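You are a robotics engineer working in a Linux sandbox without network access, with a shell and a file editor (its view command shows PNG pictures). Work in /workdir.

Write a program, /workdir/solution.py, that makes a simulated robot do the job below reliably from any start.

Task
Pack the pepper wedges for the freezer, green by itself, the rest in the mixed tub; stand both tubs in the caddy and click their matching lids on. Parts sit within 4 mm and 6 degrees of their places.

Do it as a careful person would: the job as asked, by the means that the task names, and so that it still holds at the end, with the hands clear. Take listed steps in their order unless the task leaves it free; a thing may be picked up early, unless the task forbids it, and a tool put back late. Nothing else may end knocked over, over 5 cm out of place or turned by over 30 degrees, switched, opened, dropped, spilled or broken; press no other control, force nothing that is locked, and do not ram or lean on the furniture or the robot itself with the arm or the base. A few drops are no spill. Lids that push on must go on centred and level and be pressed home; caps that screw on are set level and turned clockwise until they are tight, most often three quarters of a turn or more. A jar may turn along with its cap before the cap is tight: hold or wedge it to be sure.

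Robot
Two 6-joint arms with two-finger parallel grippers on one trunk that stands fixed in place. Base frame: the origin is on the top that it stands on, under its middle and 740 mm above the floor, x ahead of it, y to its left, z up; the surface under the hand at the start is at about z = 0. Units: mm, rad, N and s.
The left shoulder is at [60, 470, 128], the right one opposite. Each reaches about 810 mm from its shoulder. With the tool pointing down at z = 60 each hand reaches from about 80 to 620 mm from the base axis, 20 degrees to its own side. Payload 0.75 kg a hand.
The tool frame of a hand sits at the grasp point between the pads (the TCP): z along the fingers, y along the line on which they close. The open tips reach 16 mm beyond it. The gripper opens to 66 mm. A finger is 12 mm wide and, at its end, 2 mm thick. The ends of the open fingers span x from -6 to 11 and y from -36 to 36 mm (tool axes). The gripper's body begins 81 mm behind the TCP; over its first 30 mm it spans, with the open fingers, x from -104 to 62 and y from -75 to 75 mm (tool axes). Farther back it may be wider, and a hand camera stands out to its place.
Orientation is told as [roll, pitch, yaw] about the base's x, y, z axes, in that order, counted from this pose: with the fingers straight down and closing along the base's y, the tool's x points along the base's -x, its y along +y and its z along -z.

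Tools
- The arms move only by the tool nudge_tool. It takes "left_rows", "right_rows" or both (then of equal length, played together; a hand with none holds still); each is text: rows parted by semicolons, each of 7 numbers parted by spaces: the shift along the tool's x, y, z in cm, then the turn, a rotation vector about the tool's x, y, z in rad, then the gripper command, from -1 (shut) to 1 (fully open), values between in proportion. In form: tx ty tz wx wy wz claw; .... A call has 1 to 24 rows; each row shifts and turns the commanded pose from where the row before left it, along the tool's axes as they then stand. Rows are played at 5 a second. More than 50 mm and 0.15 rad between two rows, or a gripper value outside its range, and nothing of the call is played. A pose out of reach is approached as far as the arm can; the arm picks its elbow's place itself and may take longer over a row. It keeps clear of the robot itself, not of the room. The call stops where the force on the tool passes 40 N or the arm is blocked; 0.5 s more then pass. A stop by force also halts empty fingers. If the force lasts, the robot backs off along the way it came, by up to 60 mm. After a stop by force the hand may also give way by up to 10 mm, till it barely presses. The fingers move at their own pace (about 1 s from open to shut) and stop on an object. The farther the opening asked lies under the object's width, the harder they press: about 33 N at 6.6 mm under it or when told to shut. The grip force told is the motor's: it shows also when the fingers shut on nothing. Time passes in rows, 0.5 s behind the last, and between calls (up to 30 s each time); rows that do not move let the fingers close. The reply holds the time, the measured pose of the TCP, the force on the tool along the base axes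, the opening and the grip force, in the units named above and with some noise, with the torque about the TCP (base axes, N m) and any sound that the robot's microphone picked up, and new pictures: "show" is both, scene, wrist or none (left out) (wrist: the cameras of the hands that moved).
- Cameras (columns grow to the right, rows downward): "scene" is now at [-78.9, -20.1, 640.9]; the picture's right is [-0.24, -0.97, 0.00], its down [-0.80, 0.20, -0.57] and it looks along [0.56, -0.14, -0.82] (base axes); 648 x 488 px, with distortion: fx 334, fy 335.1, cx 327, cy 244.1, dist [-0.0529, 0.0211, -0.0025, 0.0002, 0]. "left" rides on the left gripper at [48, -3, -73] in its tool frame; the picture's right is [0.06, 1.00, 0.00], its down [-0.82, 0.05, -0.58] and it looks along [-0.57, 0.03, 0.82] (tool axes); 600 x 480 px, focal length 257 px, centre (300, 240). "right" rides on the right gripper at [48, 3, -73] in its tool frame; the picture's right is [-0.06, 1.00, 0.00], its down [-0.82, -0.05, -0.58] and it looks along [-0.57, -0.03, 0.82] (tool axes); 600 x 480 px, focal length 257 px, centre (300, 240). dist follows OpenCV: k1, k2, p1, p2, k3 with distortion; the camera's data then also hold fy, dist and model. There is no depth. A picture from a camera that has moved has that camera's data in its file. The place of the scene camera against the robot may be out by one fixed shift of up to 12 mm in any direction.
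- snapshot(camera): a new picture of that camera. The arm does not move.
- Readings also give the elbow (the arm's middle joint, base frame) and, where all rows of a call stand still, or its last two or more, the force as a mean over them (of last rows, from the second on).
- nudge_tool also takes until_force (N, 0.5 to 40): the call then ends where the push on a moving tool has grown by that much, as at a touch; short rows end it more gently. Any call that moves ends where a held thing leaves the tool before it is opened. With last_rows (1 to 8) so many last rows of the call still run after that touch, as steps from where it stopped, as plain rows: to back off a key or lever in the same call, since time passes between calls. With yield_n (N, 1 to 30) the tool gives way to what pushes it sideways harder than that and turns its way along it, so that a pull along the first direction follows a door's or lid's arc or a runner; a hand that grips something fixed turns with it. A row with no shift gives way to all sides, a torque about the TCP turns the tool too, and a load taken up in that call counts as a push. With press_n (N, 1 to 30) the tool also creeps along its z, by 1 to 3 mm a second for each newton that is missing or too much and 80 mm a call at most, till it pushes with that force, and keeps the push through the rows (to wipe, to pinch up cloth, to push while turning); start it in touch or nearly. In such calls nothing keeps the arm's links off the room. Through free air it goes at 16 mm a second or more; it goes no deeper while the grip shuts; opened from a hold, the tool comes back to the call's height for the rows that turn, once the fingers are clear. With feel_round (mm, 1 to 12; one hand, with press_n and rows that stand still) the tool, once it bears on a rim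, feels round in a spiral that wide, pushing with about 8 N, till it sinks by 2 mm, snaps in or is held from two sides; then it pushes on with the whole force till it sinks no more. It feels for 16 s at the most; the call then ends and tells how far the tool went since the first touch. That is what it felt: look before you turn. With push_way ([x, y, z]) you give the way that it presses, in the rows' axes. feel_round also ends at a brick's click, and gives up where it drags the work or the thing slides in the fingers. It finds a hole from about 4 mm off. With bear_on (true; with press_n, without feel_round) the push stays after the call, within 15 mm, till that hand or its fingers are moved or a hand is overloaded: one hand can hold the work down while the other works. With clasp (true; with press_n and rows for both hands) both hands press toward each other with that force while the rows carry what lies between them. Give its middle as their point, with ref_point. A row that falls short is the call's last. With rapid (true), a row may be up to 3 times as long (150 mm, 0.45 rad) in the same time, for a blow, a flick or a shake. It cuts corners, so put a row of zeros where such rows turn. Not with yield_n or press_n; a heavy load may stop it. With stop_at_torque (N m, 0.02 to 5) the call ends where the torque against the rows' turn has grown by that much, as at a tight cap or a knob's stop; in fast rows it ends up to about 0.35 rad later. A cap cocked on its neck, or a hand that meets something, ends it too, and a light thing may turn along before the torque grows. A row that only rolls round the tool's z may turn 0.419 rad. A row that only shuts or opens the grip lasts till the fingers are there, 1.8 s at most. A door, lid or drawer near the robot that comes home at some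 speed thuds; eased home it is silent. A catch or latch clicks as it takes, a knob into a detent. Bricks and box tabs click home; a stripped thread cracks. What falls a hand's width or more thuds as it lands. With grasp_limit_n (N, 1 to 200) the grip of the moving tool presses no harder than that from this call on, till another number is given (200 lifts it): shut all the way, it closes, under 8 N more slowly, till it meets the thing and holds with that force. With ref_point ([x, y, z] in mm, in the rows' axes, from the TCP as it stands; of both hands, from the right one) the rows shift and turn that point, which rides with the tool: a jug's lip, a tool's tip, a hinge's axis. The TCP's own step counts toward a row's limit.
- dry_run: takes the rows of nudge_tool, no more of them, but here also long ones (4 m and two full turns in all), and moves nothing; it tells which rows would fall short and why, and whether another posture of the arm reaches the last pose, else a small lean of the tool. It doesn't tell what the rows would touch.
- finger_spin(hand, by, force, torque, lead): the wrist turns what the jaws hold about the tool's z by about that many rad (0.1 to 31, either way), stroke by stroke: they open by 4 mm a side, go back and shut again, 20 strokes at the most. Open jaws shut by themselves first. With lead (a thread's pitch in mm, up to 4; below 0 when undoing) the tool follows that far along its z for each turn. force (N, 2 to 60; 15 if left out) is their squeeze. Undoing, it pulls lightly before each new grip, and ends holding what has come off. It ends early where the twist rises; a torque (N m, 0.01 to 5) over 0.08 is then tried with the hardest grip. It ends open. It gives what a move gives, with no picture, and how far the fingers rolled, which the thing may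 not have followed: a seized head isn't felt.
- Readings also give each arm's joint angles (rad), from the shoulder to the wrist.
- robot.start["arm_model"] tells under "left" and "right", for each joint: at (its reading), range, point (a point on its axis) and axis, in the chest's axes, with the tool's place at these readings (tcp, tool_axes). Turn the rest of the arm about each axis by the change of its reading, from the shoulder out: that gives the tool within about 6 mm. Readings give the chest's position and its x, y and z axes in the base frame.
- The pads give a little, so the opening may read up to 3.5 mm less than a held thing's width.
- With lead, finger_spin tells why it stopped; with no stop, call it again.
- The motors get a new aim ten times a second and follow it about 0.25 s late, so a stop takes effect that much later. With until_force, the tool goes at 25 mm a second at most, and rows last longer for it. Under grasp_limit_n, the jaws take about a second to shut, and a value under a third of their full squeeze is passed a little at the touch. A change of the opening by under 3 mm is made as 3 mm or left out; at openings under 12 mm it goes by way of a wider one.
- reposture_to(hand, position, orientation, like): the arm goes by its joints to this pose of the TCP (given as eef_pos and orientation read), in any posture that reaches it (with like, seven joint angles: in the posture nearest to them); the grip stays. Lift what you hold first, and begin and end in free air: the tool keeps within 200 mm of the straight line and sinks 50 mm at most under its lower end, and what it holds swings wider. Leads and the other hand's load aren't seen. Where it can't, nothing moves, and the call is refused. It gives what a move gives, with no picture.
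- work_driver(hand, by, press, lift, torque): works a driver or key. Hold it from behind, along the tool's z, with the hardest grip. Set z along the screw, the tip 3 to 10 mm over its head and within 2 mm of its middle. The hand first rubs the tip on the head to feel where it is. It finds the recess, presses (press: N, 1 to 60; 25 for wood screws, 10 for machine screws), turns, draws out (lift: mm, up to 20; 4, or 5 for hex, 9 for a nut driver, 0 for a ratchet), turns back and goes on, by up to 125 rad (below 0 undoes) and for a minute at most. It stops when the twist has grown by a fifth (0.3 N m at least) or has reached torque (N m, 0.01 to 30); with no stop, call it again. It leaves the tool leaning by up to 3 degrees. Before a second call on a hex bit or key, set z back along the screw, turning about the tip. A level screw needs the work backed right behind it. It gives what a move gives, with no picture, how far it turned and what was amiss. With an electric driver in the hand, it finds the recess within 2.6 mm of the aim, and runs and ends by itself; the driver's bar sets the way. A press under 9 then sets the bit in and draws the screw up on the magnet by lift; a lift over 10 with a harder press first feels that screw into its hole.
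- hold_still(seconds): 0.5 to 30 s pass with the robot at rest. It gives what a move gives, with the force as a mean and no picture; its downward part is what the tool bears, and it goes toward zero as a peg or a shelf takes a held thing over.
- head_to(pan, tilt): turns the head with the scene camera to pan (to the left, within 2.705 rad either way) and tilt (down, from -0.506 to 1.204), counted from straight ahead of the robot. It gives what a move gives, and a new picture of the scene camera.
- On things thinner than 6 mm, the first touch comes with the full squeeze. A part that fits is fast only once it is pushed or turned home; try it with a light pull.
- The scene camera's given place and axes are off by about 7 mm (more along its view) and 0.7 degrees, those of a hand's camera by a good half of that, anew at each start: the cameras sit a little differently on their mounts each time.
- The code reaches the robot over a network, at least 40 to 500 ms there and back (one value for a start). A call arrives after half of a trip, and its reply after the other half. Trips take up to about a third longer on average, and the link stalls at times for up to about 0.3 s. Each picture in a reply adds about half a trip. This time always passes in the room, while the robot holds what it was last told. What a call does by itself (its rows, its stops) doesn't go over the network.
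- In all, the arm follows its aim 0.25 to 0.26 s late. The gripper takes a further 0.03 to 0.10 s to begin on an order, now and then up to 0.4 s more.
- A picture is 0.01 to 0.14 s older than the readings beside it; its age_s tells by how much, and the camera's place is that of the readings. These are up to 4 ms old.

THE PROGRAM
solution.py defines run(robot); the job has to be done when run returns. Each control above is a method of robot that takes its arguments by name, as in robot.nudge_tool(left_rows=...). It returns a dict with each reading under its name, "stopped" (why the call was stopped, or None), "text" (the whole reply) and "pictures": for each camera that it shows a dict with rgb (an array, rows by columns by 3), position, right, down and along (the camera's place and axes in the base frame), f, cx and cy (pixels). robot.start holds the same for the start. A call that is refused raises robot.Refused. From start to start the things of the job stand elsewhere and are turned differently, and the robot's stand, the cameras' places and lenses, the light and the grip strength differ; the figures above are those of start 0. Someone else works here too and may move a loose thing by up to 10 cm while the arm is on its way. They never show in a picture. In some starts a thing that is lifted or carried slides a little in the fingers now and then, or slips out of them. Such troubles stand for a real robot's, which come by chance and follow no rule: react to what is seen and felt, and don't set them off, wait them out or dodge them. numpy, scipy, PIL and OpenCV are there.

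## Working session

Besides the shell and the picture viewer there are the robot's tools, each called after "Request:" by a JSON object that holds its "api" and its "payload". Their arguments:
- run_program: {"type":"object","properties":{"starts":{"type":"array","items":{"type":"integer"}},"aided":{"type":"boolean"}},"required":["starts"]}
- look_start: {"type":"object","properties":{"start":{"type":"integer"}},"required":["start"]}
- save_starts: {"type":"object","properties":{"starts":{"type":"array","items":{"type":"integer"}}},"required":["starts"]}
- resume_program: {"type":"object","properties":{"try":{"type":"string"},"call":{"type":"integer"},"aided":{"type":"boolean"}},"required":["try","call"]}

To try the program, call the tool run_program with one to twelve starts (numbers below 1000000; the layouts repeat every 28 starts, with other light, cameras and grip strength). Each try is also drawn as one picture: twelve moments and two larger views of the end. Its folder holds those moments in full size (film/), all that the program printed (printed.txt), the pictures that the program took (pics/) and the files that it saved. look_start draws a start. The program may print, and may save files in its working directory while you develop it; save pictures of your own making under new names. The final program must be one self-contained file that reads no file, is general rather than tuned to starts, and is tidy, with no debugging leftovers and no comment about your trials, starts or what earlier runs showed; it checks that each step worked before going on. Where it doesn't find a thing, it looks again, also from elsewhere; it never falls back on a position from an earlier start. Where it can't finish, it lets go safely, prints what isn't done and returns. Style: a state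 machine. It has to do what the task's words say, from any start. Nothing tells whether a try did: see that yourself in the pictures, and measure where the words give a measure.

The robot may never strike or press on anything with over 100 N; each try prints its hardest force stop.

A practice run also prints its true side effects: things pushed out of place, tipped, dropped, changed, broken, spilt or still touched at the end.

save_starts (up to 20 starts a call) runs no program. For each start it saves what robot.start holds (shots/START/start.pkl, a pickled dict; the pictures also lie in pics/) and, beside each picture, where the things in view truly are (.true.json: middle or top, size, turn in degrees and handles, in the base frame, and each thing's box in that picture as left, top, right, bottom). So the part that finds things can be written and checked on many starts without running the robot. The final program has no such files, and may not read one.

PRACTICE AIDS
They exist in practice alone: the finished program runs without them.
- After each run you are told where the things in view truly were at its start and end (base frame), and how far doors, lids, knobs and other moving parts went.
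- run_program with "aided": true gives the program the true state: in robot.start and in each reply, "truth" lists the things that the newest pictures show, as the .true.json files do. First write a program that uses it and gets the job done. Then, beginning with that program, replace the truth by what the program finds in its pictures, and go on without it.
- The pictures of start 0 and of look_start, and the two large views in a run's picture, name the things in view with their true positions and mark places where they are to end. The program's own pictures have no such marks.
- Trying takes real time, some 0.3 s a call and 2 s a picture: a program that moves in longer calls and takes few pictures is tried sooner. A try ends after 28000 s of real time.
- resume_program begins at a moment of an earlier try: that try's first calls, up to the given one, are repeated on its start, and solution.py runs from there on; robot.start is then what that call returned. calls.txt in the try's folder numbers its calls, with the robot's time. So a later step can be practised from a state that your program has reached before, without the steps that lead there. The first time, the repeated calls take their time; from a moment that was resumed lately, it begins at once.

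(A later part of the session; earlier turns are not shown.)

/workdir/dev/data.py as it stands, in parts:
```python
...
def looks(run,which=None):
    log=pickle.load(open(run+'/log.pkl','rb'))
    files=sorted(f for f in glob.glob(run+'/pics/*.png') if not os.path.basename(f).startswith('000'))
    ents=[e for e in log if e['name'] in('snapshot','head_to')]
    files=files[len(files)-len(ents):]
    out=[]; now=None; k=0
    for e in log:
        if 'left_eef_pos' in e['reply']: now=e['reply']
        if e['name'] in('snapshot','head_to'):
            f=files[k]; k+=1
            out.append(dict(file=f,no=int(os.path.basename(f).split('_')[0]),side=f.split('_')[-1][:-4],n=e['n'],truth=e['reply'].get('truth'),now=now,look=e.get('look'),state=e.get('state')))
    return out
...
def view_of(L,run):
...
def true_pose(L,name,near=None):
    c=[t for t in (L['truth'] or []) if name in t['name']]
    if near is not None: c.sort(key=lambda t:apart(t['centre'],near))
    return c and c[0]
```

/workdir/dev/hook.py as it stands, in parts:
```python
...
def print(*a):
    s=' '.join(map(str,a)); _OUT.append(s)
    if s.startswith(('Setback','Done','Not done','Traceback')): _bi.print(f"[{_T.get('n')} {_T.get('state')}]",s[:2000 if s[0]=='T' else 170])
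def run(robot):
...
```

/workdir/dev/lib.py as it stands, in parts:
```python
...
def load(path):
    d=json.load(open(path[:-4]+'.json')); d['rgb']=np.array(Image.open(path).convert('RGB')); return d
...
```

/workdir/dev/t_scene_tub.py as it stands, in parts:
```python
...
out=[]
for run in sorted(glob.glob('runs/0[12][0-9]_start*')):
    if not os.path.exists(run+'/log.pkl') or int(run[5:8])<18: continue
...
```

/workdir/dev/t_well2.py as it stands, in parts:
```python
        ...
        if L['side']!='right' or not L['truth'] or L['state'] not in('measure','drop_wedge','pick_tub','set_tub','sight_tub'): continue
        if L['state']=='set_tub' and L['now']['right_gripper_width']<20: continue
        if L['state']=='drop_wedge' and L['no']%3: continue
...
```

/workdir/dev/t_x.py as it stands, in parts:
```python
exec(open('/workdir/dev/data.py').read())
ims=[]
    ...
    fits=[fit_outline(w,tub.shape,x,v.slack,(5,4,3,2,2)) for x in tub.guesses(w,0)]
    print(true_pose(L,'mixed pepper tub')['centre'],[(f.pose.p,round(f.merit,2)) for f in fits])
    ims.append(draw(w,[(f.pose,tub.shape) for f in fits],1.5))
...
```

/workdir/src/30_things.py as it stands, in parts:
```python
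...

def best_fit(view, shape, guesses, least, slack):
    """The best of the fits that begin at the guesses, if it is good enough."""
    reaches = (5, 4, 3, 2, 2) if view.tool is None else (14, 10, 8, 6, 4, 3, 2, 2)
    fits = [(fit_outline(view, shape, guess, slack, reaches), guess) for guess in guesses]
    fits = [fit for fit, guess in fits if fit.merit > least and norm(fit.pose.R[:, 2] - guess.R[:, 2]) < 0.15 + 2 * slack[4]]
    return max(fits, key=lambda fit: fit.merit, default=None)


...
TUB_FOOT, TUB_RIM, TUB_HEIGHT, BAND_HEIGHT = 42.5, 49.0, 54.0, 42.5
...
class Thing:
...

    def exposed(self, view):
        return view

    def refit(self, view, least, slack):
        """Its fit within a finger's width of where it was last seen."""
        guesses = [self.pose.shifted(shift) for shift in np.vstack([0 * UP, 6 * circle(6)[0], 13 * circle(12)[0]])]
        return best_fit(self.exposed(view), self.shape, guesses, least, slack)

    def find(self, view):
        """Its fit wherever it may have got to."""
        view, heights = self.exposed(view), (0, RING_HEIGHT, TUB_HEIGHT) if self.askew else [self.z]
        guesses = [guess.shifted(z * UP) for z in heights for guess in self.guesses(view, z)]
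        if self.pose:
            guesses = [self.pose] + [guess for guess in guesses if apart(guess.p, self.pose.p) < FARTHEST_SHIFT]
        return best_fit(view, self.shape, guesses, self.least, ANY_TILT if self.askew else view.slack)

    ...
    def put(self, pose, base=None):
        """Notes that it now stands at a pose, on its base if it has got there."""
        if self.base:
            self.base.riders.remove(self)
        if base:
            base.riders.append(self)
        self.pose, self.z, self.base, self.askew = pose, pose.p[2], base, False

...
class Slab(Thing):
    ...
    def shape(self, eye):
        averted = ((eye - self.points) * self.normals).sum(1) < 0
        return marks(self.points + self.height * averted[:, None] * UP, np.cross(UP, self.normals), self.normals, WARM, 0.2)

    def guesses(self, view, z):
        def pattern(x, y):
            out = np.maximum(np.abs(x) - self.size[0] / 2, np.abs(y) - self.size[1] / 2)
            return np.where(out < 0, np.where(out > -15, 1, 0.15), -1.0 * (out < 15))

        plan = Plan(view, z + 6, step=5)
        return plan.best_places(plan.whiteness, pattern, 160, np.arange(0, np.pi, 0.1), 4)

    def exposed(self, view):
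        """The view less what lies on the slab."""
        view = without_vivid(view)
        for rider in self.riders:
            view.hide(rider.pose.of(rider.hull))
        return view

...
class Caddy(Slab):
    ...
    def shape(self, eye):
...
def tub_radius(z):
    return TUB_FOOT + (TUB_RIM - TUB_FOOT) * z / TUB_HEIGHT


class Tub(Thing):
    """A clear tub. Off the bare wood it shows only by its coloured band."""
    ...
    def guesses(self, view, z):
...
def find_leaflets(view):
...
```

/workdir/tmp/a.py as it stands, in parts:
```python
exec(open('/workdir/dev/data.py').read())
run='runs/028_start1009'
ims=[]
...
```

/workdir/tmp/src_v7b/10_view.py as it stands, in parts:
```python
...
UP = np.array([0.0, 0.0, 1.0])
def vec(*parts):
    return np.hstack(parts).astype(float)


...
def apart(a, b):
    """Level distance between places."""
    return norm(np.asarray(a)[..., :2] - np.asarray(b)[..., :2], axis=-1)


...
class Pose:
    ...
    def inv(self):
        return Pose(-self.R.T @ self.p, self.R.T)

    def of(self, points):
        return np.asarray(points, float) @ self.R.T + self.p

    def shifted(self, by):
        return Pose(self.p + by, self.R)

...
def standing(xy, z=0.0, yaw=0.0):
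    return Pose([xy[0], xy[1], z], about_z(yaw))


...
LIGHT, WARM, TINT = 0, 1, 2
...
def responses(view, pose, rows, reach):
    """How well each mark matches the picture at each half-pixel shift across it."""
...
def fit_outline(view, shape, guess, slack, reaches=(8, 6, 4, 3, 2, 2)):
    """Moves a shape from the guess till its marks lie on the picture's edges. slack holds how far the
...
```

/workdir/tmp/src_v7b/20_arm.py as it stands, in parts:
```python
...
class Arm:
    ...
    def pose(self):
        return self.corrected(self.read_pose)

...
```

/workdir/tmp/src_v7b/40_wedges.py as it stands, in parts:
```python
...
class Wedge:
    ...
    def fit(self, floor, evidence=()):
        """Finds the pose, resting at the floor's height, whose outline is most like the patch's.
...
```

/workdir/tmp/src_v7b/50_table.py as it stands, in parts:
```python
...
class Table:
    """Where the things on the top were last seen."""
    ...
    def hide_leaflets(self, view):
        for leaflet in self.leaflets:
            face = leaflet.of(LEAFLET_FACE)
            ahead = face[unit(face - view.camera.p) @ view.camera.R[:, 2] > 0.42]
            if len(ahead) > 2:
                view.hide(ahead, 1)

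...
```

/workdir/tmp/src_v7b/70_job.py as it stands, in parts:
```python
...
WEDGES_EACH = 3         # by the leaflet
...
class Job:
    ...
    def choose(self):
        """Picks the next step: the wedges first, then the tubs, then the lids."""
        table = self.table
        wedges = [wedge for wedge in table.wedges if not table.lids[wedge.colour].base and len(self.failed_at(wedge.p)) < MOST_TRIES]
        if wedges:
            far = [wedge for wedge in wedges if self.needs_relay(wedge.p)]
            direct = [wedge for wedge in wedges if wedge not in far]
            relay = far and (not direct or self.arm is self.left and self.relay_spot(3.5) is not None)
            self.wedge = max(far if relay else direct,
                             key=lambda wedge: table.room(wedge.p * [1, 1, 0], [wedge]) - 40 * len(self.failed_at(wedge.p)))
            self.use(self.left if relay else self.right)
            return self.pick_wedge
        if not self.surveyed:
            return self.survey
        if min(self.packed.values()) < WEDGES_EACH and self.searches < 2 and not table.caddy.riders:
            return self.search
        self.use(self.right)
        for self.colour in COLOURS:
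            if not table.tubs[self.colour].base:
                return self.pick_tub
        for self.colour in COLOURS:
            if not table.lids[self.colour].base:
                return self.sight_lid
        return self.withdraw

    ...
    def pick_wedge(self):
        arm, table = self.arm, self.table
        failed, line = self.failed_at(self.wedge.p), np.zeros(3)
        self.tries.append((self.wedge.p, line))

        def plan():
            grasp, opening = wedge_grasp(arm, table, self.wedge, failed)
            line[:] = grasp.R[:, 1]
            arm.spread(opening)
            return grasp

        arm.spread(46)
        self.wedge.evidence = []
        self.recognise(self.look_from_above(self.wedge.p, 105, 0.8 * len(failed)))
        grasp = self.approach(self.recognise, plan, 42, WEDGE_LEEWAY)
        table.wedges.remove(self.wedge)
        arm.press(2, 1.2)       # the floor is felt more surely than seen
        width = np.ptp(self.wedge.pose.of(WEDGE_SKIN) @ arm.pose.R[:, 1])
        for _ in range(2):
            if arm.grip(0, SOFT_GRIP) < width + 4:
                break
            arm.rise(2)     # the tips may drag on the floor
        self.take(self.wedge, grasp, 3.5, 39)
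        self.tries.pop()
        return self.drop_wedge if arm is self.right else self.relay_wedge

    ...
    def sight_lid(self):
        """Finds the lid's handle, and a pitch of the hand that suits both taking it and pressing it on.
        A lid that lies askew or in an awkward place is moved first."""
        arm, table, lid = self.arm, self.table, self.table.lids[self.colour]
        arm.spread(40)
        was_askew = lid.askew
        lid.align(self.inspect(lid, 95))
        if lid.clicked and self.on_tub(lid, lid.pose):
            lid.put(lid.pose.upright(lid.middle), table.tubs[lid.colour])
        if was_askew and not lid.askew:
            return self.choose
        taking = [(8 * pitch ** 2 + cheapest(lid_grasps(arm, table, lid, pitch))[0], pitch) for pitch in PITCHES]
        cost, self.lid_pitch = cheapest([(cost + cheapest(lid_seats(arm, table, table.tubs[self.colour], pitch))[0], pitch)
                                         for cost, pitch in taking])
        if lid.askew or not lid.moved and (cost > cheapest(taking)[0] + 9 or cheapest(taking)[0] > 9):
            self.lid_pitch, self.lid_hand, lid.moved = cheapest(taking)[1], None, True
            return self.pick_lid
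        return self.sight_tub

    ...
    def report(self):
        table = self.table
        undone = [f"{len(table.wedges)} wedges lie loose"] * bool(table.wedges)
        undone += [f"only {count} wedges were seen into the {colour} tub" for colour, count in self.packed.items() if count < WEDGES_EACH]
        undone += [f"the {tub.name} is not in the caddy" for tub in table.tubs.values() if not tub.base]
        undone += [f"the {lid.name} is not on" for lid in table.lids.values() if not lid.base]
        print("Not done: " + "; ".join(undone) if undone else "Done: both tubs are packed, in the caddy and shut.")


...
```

View /workdir/tmp/a.png

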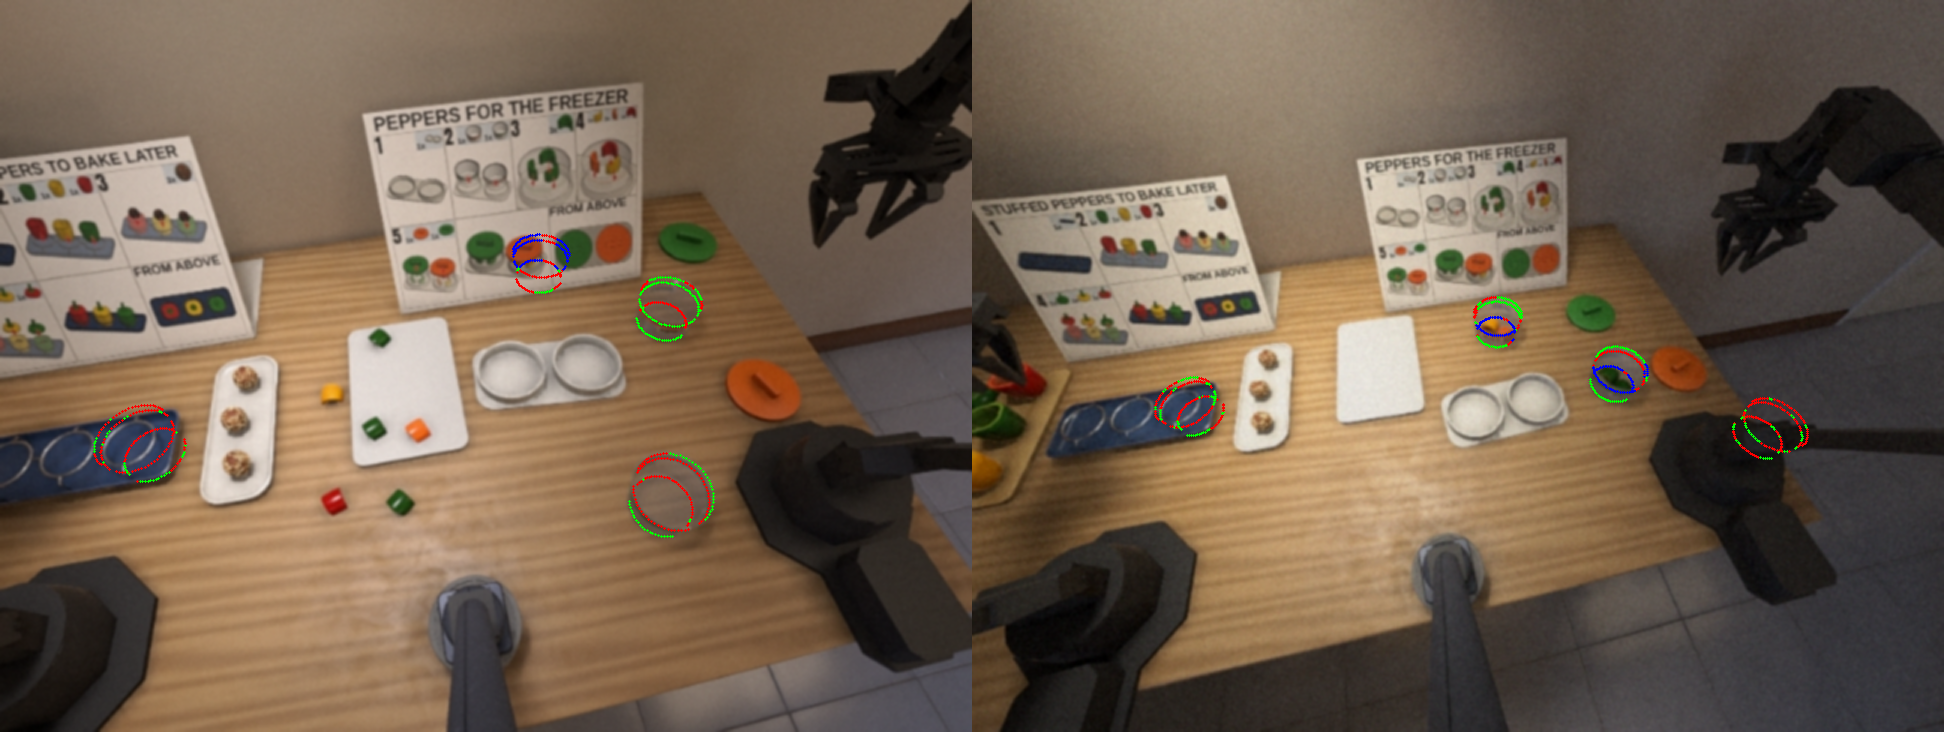

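```bash
cd /workdir; cat > dev/t_band.py <<'EOF'
exec(open('/workdir/dev/data.py').read())
def bandscore(tub,v,pose):
    rows=tub.shape(pose.inv().of(v.camera.p)); rows=rows[rows[:,9]==TINT]
    _,_,_,match,shown=responses(v,pose,rows,0.5)
    if shown.sum()<3: return 0,0
    return np.median(match[shown,1]),np.tanh(match[shown,1]).mean()
res=[]; part=int(sys.argv[1]); runs=[r for r in sorted(glob.glob('runs/0[12][0-9]_start*')) if os.path.exists(r+'/log.pkl') and int(r[5:8])>=19]
for run in runs[part::2]:
    A=looks(run); last={}
    for L in A:
        for t in (L['truth'] or []): last[t['name']]=t
        if not L['truth']: continue
        scene=L['side']=='scene'
        if not scene:
            if L['side']!='right' or L['state'] not in('measure','drop_wedge','pick_tub','set_tub','sight_tub'): continue
            if L['state']=='set_tub' and L['now']['right_gripper_width']<20: continue
            if L['state']=='drop_wedge' and L['no']%2: continue
        v=view_of(L,run)
        if not scene: v.slack=(20,20,4,.02,.02,.1)
        tubs=[t for t in L['truth'] if 'pepper tub' in t['name']]
        near=[t for t in tubs if (t['centre'][2]<28.5 if scene else apart(t['centre'],v.tool.p)<70)]
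        if not near: continue
        if scene:
            tb=Table([vec(60,470,128),vec(60,-470,128)]); tb.leaflets=find_leaflets(v); tb.hide_leaflets(v)
        tt=near[0]; z=tt['centre'][2]-27
        if z>7: continue
        for c2 in COLOURS:
            tub=Tub(c2); tub.put(standing(tt['centre'],4 if z>2 else 0))
            own=([t for t in tubs if t['name'].startswith(c2)] or [last.get(c2+' pepper tub',tt)])[0]
            w=tub.exposed(v)
            g=[tub.pose]+[x.shifted(tub.z*UP) for x in tub.guesses(w,tub.z)]
            fits=[fit_outline(w,tub.shape,x,v.slack,(5,4,3,2,2) if scene else (14,10,8,6,4,3,2,2)) for x in g]
            tol=45 if scene else 16
            good=[f for f in fits if apart(f.pose.p,own['centre'])<tol]
            if good and own in near:
                f=max(good,key=lambda f:f.merit); res.append((L['file'],L['state'],c2,scene,z>2,True,f.merit,*bandscore(tub,w,f.pose)))
            for f in fits:
                if f.merit>.25 and apart(f.pose.p,own['centre'])>=tol: res.append((L['file'],L['state'],c2,scene,z>2,False,f.merit,*bandscore(tub,w,f.pose)))
pickle.dump(res,open(f'tmp/band{part}.pkl','wb'))
EOF
time (OMP_NUM_THREADS=1 python3 dev/t_band.py 0 & OMP_NUM_THREADS=1 python3 dev/t_band.py 1; wait) 2>&1 | tail; cat > dev/t_bands.py <<'EOF'
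import pickle,numpy as np
np.set_printoptions(linewidth=200,suppress=True,precision=2)
res=pickle.load(open('tmp/band0.pkl','rb'))+pickle.load(open('tmp/band1.pkl','rb'))
res=[r for r in res if not('start1009' in r[0] and int(r[0].split('/')[-1].split('_')[0])>378)]
for col in('green','mixed'):
  for scene,well in((1,0),(0,0),(0,1)):
    R=[r for r in res if r[2]==col and r[3]==scene and r[4]==well]
    T=np.array([r[6:] for r in R if r[5]]); F=np.array([r[6:] for r in R if not r[5]]+[(0,0,0)])
    print(col,'scene' if scene else 'well' if well else 'wood',len(T),len(F))
    for k,n in enumerate(('merit','median','tanh')): print('    ',n,'true',np.percentile(T[:,k],[0,1,2,5,50]),'false',np.percentile(F[:,k],[50,90,95,99,100]))
EOF
python3 dev/t_bands.py
```

```text
green scene 133 136
     merit true [0.55 0.57 0.59 0.61 0.69] false [0.32 0.46 0.46 0.48 0.49]
     median true [0.32 0.34 0.37 0.48 1.01] false [-0.1   0.14  0.18  0.26  0.37]
     tanh true [0.35 0.37 0.38 0.49 0.67] false [-0.14  0.08  0.12  0.16  0.3 ]
green wood 193 260
     merit true [0.43 0.47 0.47 0.5  0.6 ] false [0.34 0.42 0.44 0.48 0.49]
     median true [0.57 0.63 0.71 0.95 1.43] false [-1.39  0.01  0.22  0.7   2.2 ]
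     tanh true [0.53 0.59 0.61 0.65 0.85] false [-0.81 -0.    0.16  0.34  0.94]
green well 124 44
     merit true [0.32 0.46 0.46 0.48 0.69] false [0.3  0.39 0.43 0.47 0.49]
     median true [0.07 0.44 0.53 0.55 0.92] false [0.44 1.46 1.92 2.2  2.26]
     tanh true [0.27 0.47 0.48 0.49 0.66] false [0.37 0.49 0.58 0.88 0.96]
mixed scene 172 286
     merit true [0.47 0.49 0.5  0.52 0.64] false [0.38 0.45 0.46 0.48 0.49]
     median true [0.3  0.35 0.39 0.42 0.74] false [-0.77 -0.18  0.02  0.16  0.22]
     tanh true [0.34 0.36 0.38 0.4  0.58] false [-0.61 -0.15  0.01  0.14  0.15]
mixed wood 197 320
     merit true [0.34 0.36 0.4  0.45 0.56] false [0.37 0.43 0.44 0.46 0.47]
     median true [0.28 0.4  0.46 0.58 1.19] false [-0.96  0.03  0.17  0.76  1.7 ]
     tanh true [0.25 0.29 0.29 0.54 0.79] false [-0.72 -0.    0.11  0.38  0.83]
mixed well 76 16
     merit true [0.47 0.57 0.61 0.64 0.81] false [0.27 0.31 0.39 0.56 0.6 ]
     median true [0.53 0.54 0.62 0.76 1.07] false [0.21 0.52 0.68 1.06 1.16]
     tanh true [0.48 0.54 0.56 0.6  0.76] false [0.16 0.42 0.54 0.71 0.75]
real	2m10.482s
user	3m52.553s
sys	0m1.654s
```

```bash
cd /workdir; python3 - <<'EOF'
p='src/30_things.py'; s=open(p).read()
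s=s.replace('''def best_fit(view, shape, guesses, least, slack):
    """The best of the fits that begin at the guesses, if it is good enough."""''','''def best_fit(view, shape, guesses, least, slack, confirms=lambda view, pose: True):
    """The best of the fits that begin at the guesses, if it is good enough."""''')
s=s.replace('''    return max(fits, key=lambda fit: fit.merit, default=None)
''','''    return max((fit for fit in fits if confirms(view, fit.pose)), key=lambda fit: fit.merit, default=None)
''')
s=s.replace('''    def exposed(self, view):
        return view

''','''    def exposed(self, view):
        return view

    def confirms(self, view, pose):
        return True

''')
s=s.replace('''ANY_TILT if self.askew else view.slack)''','''ANY_TILT if self.askew else view.slack, self.confirms)''')
s=s.replace('''    def guesses(self, view, z):
        def pattern(x, y):
            off = (np.hypot(x, y) - tub_radius(BAND_HEIGHT)) / 4''','''    def confirms(self, view, pose):
        """Whether the band has this tub's colour. Rim and foot are the same on both tubs."""
        rows = self.shape(pose.inv().of(view.camera.p))
        *_, match, shown = responses(view, pose, rows[rows[:, 9] == TINT], 0)
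        return np.tanh(match[shown]).sum() > 0.12 * shown.sum()

    def guesses(self, view, z):
        def pattern(x, y):
            off = (np.hypot(x, y) - tub_radius(BAND_HEIGHT)) / 4''')
open(p,'w').write(s)
EOF
cat > dev/t_x.py <<'EOF'
exec(open('/workdir/dev/data.py').read())
for run,no in(('runs/018_start15',4),('runs/019_start7',192),('runs/028_start1009',281),('runs/028_start1009',358)):
    L=[l for l in looks(run) if l['no']==no][0]; v=view_of(L,run)
    for c in COLOURS:
        tub=Tub(c); tub.z=4*(no>200); f=tub.find(v); print(run,no,c,f and (f.pose.p,f.merit),(true_pose(L,c+' pepper tub') or {}).get('centre'))
EOF
python3 dev/t_x.py; grep -n "np.ix_\|rows\[rows\[:, 9\] == TINT\]" src/*.py
```

```text
runs/018_start15 4 green (array([ 101.36, -284.89,    5.6 ]), np.float64(0.5982139504994407)) [95.0, -260.0, 27.0]
runs/018_start15 4 mixed (array([ 402.5 , -412.66,    5.04]), np.float64(0.6733609038637299)) [385.0, -380.0, 27.0]
runs/019_start7 192 green (array([ 273.17, -391.  ,    0.6 ]), np.float64(0.6105087390518152)) [260.0, -370.0, 27.0]
runs/019_start7 192 mixed (array([ 449.3 , -199.07,    0.03]), np.float64(0.4651981864735193)) [434.0, -184.0, 27.0]
runs/028_start1009 281 green (array([357.72, -53.62,   2.76]), np.float64(0.47627696316505225)) [355.0, -52.0, 31.0]
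runs/028_start1009 281 mixed None [345.0, -362.0, 27.0]
runs/028_start1009 358 green (array([357.78, -53.07,   2.73]), np.float64(0.5183650248011089)) [355.0, -52.0, 31.0]
runs/028_start1009 358 mixed None [348.0, -165.0, 31.0]
src/30_things.py:252:        *_, match, shown = responses(view, pose, rows[rows[:, 9] == TINT], 0)
```

```bash
cd /workdir; python3 - <<'EOF'
p='src/70_job.py'; s=open(p).read()
s=s.replace('''        undone += [f"only {count} wedges were seen into the {colour} tub" for colour, count in self.packed.items() if count < WEDGES_EACH]
''','')
s=s.replace('''else "Done: both tubs are packed, in the caddy and shut.")
''','''else "Done: no wedge lies loose; both tubs are in the caddy and shut.")
        for colour, count in self.packed.items():
            if count < WEDGES_EACH:
                print(f"Not confirmed: only {count} wedges were seen going into the {colour} tub.")
''')
open(p,'w').write(s)
EOF
sed -i "s/('Setback','Done','Not done','Traceback')/('Setback','Done','Not ','Traceback')/" dev/hook.py; ./build.sh dev/hook.py dev/fault.py
```

```text
(no output)
```

Request:
{"api": "run_program", "payload": {"starts": [1009,3001,3006,3014,3020], "aided": true}}

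```text
start 1009: the program ran to its end; ended at 704 s after 395 calls; force stops 0; side effects: none; picture: runs/029_start1009/film.png
truly, at the start (base frame, mm): freezer caddy middle [352.0, -110.0, 11.0], turned -94.0 degrees; green pepper tub middle [172.0, -308.0, 27.0], turned 128.0 degrees; mixed pepper tub middle [336.0, -356.0, 27.0], turned -79.0 degrees; green pepper wedge middle [223.0, 52.0, 18.0], turned -37.0 degrees; green pepper wedge middle [302.0, 151.0, 18.0], turned -101.0 degrees; green pepper wedge middle [338.0, 87.0, 18.0], turned 92.0 degrees; red pepper wedge middle [252.0, 217.0, 8.0], turned 127.0 degrees; orange pepper wedge middle [289.0, 79.0, 18.0], turned -7.0 degrees; yellow pepper wedge middle [460.0, 144.0, 8.0], turned -88.0 degrees; tub lid middle [477.0, -439.0, 13.0], turned 21.0 degrees; tub lid middle [201.0, -146.0, 13.0], turned 63.0 degrees; small white chopping board middle [323.0, 104.0, 5.0], turned -90.0 degrees; leaflet middle [582.0, -121.0, 133.0], turned -90.0 degrees; rice ball middle [393.0, 329.0, 23.0], turned 50.0 degrees; rice ball middle [323.0, 339.0, 23.0], turned -20.0 degrees; rice ball middle [253.0, 329.0, 23.0], turned -90.0 degrees
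truly, at the end (base frame, mm): freezer caddy middle [359.0, -105.0, 11.0], turned -93.0 degrees; green pepper tub middle [360.0, -48.0, 31.0], turned 177.0 degrees; mixed pepper tub middle [358.0, -164.0, 31.0], turned -71.0 degrees; green pepper wedge middle [364.0, -34.0, 16.0], turned -71.0 degrees; green pepper wedge middle [341.0, -50.0, 15.0], turned -136.0 degrees; red pepper wedge middle [340.0, -178.0, 16.0], turned 35.0 degrees; orange pepper wedge middle [363.0, -161.0, 23.0], turned -151.0 degrees; tub lid middle [360.0, -48.0, 65.0], turned 90.0 degrees; tub lid middle [358.0, -164.0, 65.0], turned 89.0 degrees; pepper roaster middle [308.0, 559.0, 16.0], turned -90.0 degrees; rice ball middle [323.0, 339.0, 23.0], turned -20.0 degrees; rice ball middle [253.0, 329.0, 23.0], turned -90.0 degrees; oblong plate middle [323.0, 334.0, 6.0], turned -90.0 degrees; rice ball middle [393.0, 329.0, 23.0], turned 50.0 degrees; leaflet middle [582.0, 539.0, 133.0], turned -90.0 degrees
[178 drop_wedge] Setback: INJECTED slip of wedge at [ 205. -286.  108.] share 0.9
[269 set_tub] Setback: INJECTED slip of mixed tub at [ 319. -179.   89.] share 0.7
[316 press_lid] Setback: INJECTED slip of green tub's lid at [ 378. -274.  105.] share 0.7
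[395 withdraw] Done: no wedge lies loose; both tubs are in the caddy and shut.
[395 withdraw] Not confirmed: only 2 wedges were seen going into the green tub.
calls 395 t 704.3 cpu 36 MB 163

start 3001: the program ran to its end; ended at 707 s after 356 calls; force stops 0; side effects: none; picture: runs/029_start3001/film.png
truly, at the start (base frame, mm): freezer caddy middle [287.0, -168.0, 11.0], turned 36.0 degrees; green pepper tub middle [308.0, -357.0, 27.0], turned -90.0 degrees; mixed pepper tub middle [463.0, -383.0, 27.0], turned -85.0 degrees; green pepper wedge middle [246.0, 48.0, 18.0], turned -56.0 degrees; green pepper wedge middle [297.0, 64.0, 18.0], turned -127.0 degrees; green pepper wedge middle [479.0, -72.0, 8.0], turned -49.0 degrees; red pepper wedge middle [275.0, 153.0, 18.0], turned -154.0 degrees; orange pepper wedge middle [363.0, 33.0, 18.0], turned 95.0 degrees; yellow pepper wedge middle [465.0, 83.0, 18.0], turned 45.0 degrees; tub lid middle [461.0, -542.0, 13.0], turned 139.0 degrees; tub lid middle [259.0, -497.0, 13.0], turned -22.0 degrees; small white chopping board middle [353.0, 67.0, 5.0], turned -98.0 degrees; leaflet middle [633.0, -169.0, 133.0], turned -89.0 degrees; rice ball middle [303.0, 279.0, 23.0], turned -90.0 degrees; rice ball middle [373.0, 289.0, 23.0], turned -20.0 degrees; oblong plate middle [373.0, 284.0, 6.0], turned -90.0 degrees
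truly, at the end (base frame, mm): freezer caddy middle [287.0, -165.0, 11.0], turned 36.0 degrees; green pepper tub middle [333.0, -133.0, 31.0], turned -72.0 degrees; mixed pepper tub middle [239.0, -199.0, 31.0], turned -30.0 degrees; green pepper wedge middle [351.0, -135.0, 19.0], turned -157.0 degrees; green pepper wedge middle [316.0, -147.0, 16.0], turned -133.0 degrees; red pepper wedge middle [216.0, -197.0, 15.0], turned 147.0 degrees; orange pepper wedge middle [252.0, -187.0, 16.0], turned 61.0 degrees; yellow pepper wedge middle [240.0, -221.0, 16.0], turned 52.0 degrees; tub lid middle [333.0, -133.0, 65.0], turned -143.0 degrees; tub lid middle [239.0, -199.0, 65.0], turned 37.0 degrees; pepper roaster middle [358.0, 509.0, 16.0], turned -90.0 degrees; rice ball middle [303.0, 279.0, 23.0], turned -90.0 degrees; cored yellow pepper middle [290.0, 726.0, 38.0], turned -84.0 degrees; rice ball middle [373.0, 289.0, 23.0], turned -20.0 degrees; cored green pepper middle [378.0, 726.0, 38.0], turned -78.0 degrees; oblong plate middle [373.0, 284.0, 6.0], turned -90.0 degrees
[159 drop_wedge] Setback: INJECTED slip of wedge at [ 375. -312.   90.] share 0.8
[236 set_tub] Setback: INJECTED slip of mixed tub at [ 418. -395.  121.] share 0.35
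[278 press_lid] Setback: INJECTED slip of green tub's lid at [ 333. -135.  105.] share 1.0
[356 withdraw] Done: no wedge lies loose; both tubs are in the caddy and shut.
calls 356 t 706.8 cpu 33 MB 162

start 3006: the program ran to its end; ended at 672 s after 347 calls; force stops 0; side effects: none; picture: runs/029_start3006/film.png
truly, at the start (base frame, mm): freezer caddy middle [321.0, -124.0, 11.0], turned -89.0 degrees; green pepper tub middle [143.0, -239.0, 27.0], turned 120.0 degrees; mixed pepper tub middle [367.0, -315.0, 27.0], turned -89.0 degrees; green pepper wedge middle [118.0, 119.0, 12.0], turned 19.0 degrees; green pepper wedge middle [291.0, 158.0, 18.0], turned -137.0 degrees; green pepper wedge middle [416.0, -2.0, 8.0], turned -91.0 degrees; red pepper wedge middle [139.0, 179.0, 13.0], turned 149.0 degrees; orange pepper wedge middle [203.0, 25.0, 12.0], turned 88.0 degrees; yellow pepper wedge middle [381.0, 132.0, 12.0], turned -45.0 degrees; tub lid middle [539.0, -438.0, 13.0], turned -46.0 degrees; tub lid middle [334.0, -459.0, 13.0], turned 171.0 degrees; small white chopping board middle [249.0, 98.0, 5.0], turned -95.0 degrees; leaflet middle [572.0, -114.0, 133.0], turned -89.0 degrees; rice ball middle [253.0, 329.0, 23.0], turned -90.0 degrees; rice ball middle [323.0, 339.0, 23.0], turned -20.0 degrees; rice ball middle [393.0, 329.0, 23.0], turned 50.0 degrees
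truly, at the end (base frame, mm): freezer caddy middle [324.0, -121.0, 11.0], turned -88.0 degrees; green pepper tub middle [322.0, -63.0, 31.0], turned 124.0 degrees; mixed pepper tub middle [326.0, -180.0, 31.0], turned -55.0 degrees; green pepper wedge middle [322.0, -59.0, 23.0], turned -109.0 degrees; orange pepper wedge middle [316.0, -200.0, 16.0], turned 54.0 degrees; tub lid middle [322.0, -63.0, 65.0], turned 93.0 degrees; tub lid middle [326.0, -180.0, 65.0], turned -89.0 degrees; pepper roaster middle [308.0, 559.0, 16.0], turned -90.0 degrees; rice ball middle [323.0, 339.0, 23.0], turned -20.0 degrees; rice ball middle [253.0, 329.0, 23.0], turned -90.0 degrees; oblong plate middle [323.0, 334.0, 6.0], turned -90.0 degrees; rice ball middle [393.0, 329.0, 23.0], turned 50.0 degrees; leaflet middle [582.0, 539.0, 133.0], turned -90.0 degrees; bamboo chopping board middle [328.0, 821.0, 5.0], turned -90.0 degrees
[45 drop_wedge] Setback: INJECTED slip of wedge at [ 311. -106.   93.] share 0.55
[218 set_tub] Setback: INJECTED slip of green tub at [ 319. -142.   90.] share 0.7
[287 press_lid] Setback: INJECTED slip of green tub's lid at [ 386. -371.  104.] share 0.35
[347 withdraw] Done: no wedge lies loose; both tubs are in the caddy and shut.
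calls 347 t 671.6 cpu 33 MB 162

start 3014: the program ran to its end; ended at 699 s after 397 calls; force stops 0; side effects: none; picture: runs/029_start3014/film.png
truly, at the start (base frame, mm): freezer caddy middle [388.0, -121.0, 11.0], turned -90.0 degrees; green pepper tub middle [285.0, -324.0, 27.0], turned 2.0 degrees; mixed pepper tub middle [425.0, -313.0, 27.0], turned -94.0 degrees; green pepper wedge middle [242.0, 125.0, 8.0], turned 124.0 degrees; green pepper wedge middle [414.0, 214.0, 8.0], turned 113.0 degrees; green pepper wedge middle [479.0, 45.0, 18.0], turned -96.0 degrees; red pepper wedge middle [344.0, 239.0, 8.0], turned -72.0 degrees; orange pepper wedge middle [416.0, 35.0, 18.0], turned 42.0 degrees; yellow pepper wedge middle [523.0, 190.0, 8.0], turned 153.0 degrees; tub lid middle [594.0, -445.0, 13.0], turned -162.0 degrees; tub lid middle [357.0, -464.0, 13.0], turned -58.0 degrees; small white chopping board middle [380.0, 103.0, 5.0], turned -90.0 degrees; leaflet middle [626.0, -132.0, 133.0], turned -90.0 degrees; rice ball middle [303.0, 329.0, 23.0], turned -90.0 degrees; rice ball middle [373.0, 339.0, 23.0], turned -20.0 degrees; rice ball middle [443.0, 329.0, 23.0], turned 50.0 degrees
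truly, at the end (base frame, mm): freezer caddy middle [388.0, -123.0, 11.0], turned -90.0 degrees; green pepper tub middle [387.0, -67.0, 31.0], turned 32.0 degrees; mixed pepper tub middle [387.0, -182.0, 31.0], turned -82.0 degrees; yellow pepper wedge middle [371.0, -197.0, 16.0], turned 34.0 degrees; tub lid middle [387.0, -67.0, 65.0], turned -86.0 degrees; tub lid middle [387.0, -182.0, 65.0], turned 93.0 degrees; pepper roaster middle [358.0, 559.0, 16.0], turned -90.0 degrees; rice ball middle [303.0, 329.0, 23.0], turned -90.0 degrees; rice ball middle [373.0, 339.0, 23.0], turned -20.0 degrees; oblong plate middle [373.0, 334.0, 6.0], turned -90.0 degrees; rice ball middle [443.0, 329.0, 23.0], turned 50.0 degrees; leaflet middle [632.0, 539.0, 133.0], turned -90.0 degrees
[108 drop_wedge] Setback: INJECTED slip of wedge at [ 276. -302.  120.] share 0.9
[278 set_tub] Setback: INJECTED slip of mixed tub at [ 416. -242.  135.] share 0.7
[348 press_lid] Setback: INJECTED slip of mixed tub's lid at [ 374. -280.  120.] share 0.7
[397 withdraw] Done: no wedge lies loose; both tubs are in the caddy and shut.
[397 withdraw] Not confirmed: only 2 wedges were seen going into the green tub.
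calls 397 t 698.6 cpu 37 MB 163

start 3020: the program ran to its end; ended at 1151 s after 536 calls; force stops 0; side effects: none; picture: runs/029_start3020/film.png
truly, at the start (base frame, mm): freezer caddy middle [322.0, -105.0, 11.0], turned -90.0 degrees; green pepper tub middle [146.0, -293.0, 27.0], turned -135.0 degrees; mixed pepper tub middle [378.0, -298.0, 27.0], turned -97.0 degrees; green pepper wedge middle [206.0, 99.0, 18.0], turned 132.0 degrees; green pepper wedge middle [343.0, 206.0, 8.0], turned 13.0 degrees; green pepper wedge middle [464.0, 123.0, 8.0], turned -55.0 degrees; red pepper wedge middle [230.0, 152.0, 18.0], turned -99.0 degrees; orange pepper wedge middle [298.0, 119.0, 18.0], turned 86.0 degrees; yellow pepper wedge middle [407.0, 226.0, 8.0], turned 44.0 degrees; tub lid middle [485.0, -453.0, 13.0], turned -55.0 degrees; tub lid middle [245.0, -447.0, 13.0], turned 7.0 degrees; small white chopping board middle [323.0, 104.0, 5.0], turned -90.0 degrees; leaflet middle [559.0, -142.0, 133.0], turned -89.0 degrees; rice ball middle [393.0, 329.0, 23.0], turned 50.0 degrees; rice ball middle [323.0, 339.0, 23.0], turned -20.0 degrees; rice ball middle [253.0, 329.0, 23.0], turned -90.0 degrees
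truly, at the end (base frame, mm): freezer caddy middle [315.0, -108.0, 11.0], turned -92.0 degrees; green pepper tub middle [316.0, -52.0, 31.0], turned -122.0 degrees; mixed pepper tub middle [314.0, -167.0, 31.0], turned -81.0 degrees; green pepper wedge middle [314.0, -34.0, 16.0], turned 72.0 degrees; green pepper wedge middle [470.0, 118.0, 8.0], turned -58.0 degrees; yellow pepper wedge middle [301.0, -183.0, 16.0], turned -144.0 degrees; tub lid middle [316.0, -52.0, 65.0], turned 89.0 degrees; tub lid middle [314.0, -167.0, 65.0], turned 89.0 degrees; pepper roaster middle [308.0, 559.0, 16.0], turned -90.0 degrees; rice ball middle [323.0, 339.0, 23.0], turned -20.0 degrees; rice ball middle [253.0, 329.0, 23.0], turned -90.0 degrees; oblong plate middle [323.0, 334.0, 6.0], turned -90.0 degrees; rice ball middle [393.0, 329.0, 23.0], turned 50.0 degrees; leaflet middle [582.0, 539.0, 133.0], turned -90.0 degrees; cored red pepper middle [416.0, 775.0, 38.0], turned -90.0 degrees; bamboo chopping board middle [328.0, 821.0, 5.0], turned -90.0 degrees
[95 drop_wedge] Setback: INJECTED slip of wedge at [ 345. -276.  112.] share 0.9
[147 pick_wedge] Setback: OpenCV(4.12.0) /io/opencv/modules/imgproc/src/imgwarp.cpp:1713: error: (-215:Assertion failed) dst.cols < SHRT_MAX && dst.rows < SHRT_MAX && src.cols < SHRT_MAX 
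[201 pick_wedge] Setback: the grasp keeps shifting
[260 pick_wedge] Setback: the grasp keeps shifting
[283 pick_wedge] Setback: the grasp keeps shifting
[306 pick_wedge] Setback: the grasp keeps shifting
[329 pick_wedge] Setback: the grasp keeps shifting
[352 pick_wedge] Setback: the left hand stopped in row 4 (left hand): the held thing left the tool; the commanded pose is now the measured one
[403 set_tub] Setback: INJECTED slip of green tub at [ 308. -158.   89.] share 0.7
[502 press_lid] Setback: INJECTED slip of mixed tub's lid at [ 277. -332.  119.] share 0.55
[536 withdraw] Not done: 1 wedges lie loose
[536 withdraw] Not confirmed: only 2 wedges were seen going into the green tub.
calls 536 t 1151.0 cpu 60 MB 167
```

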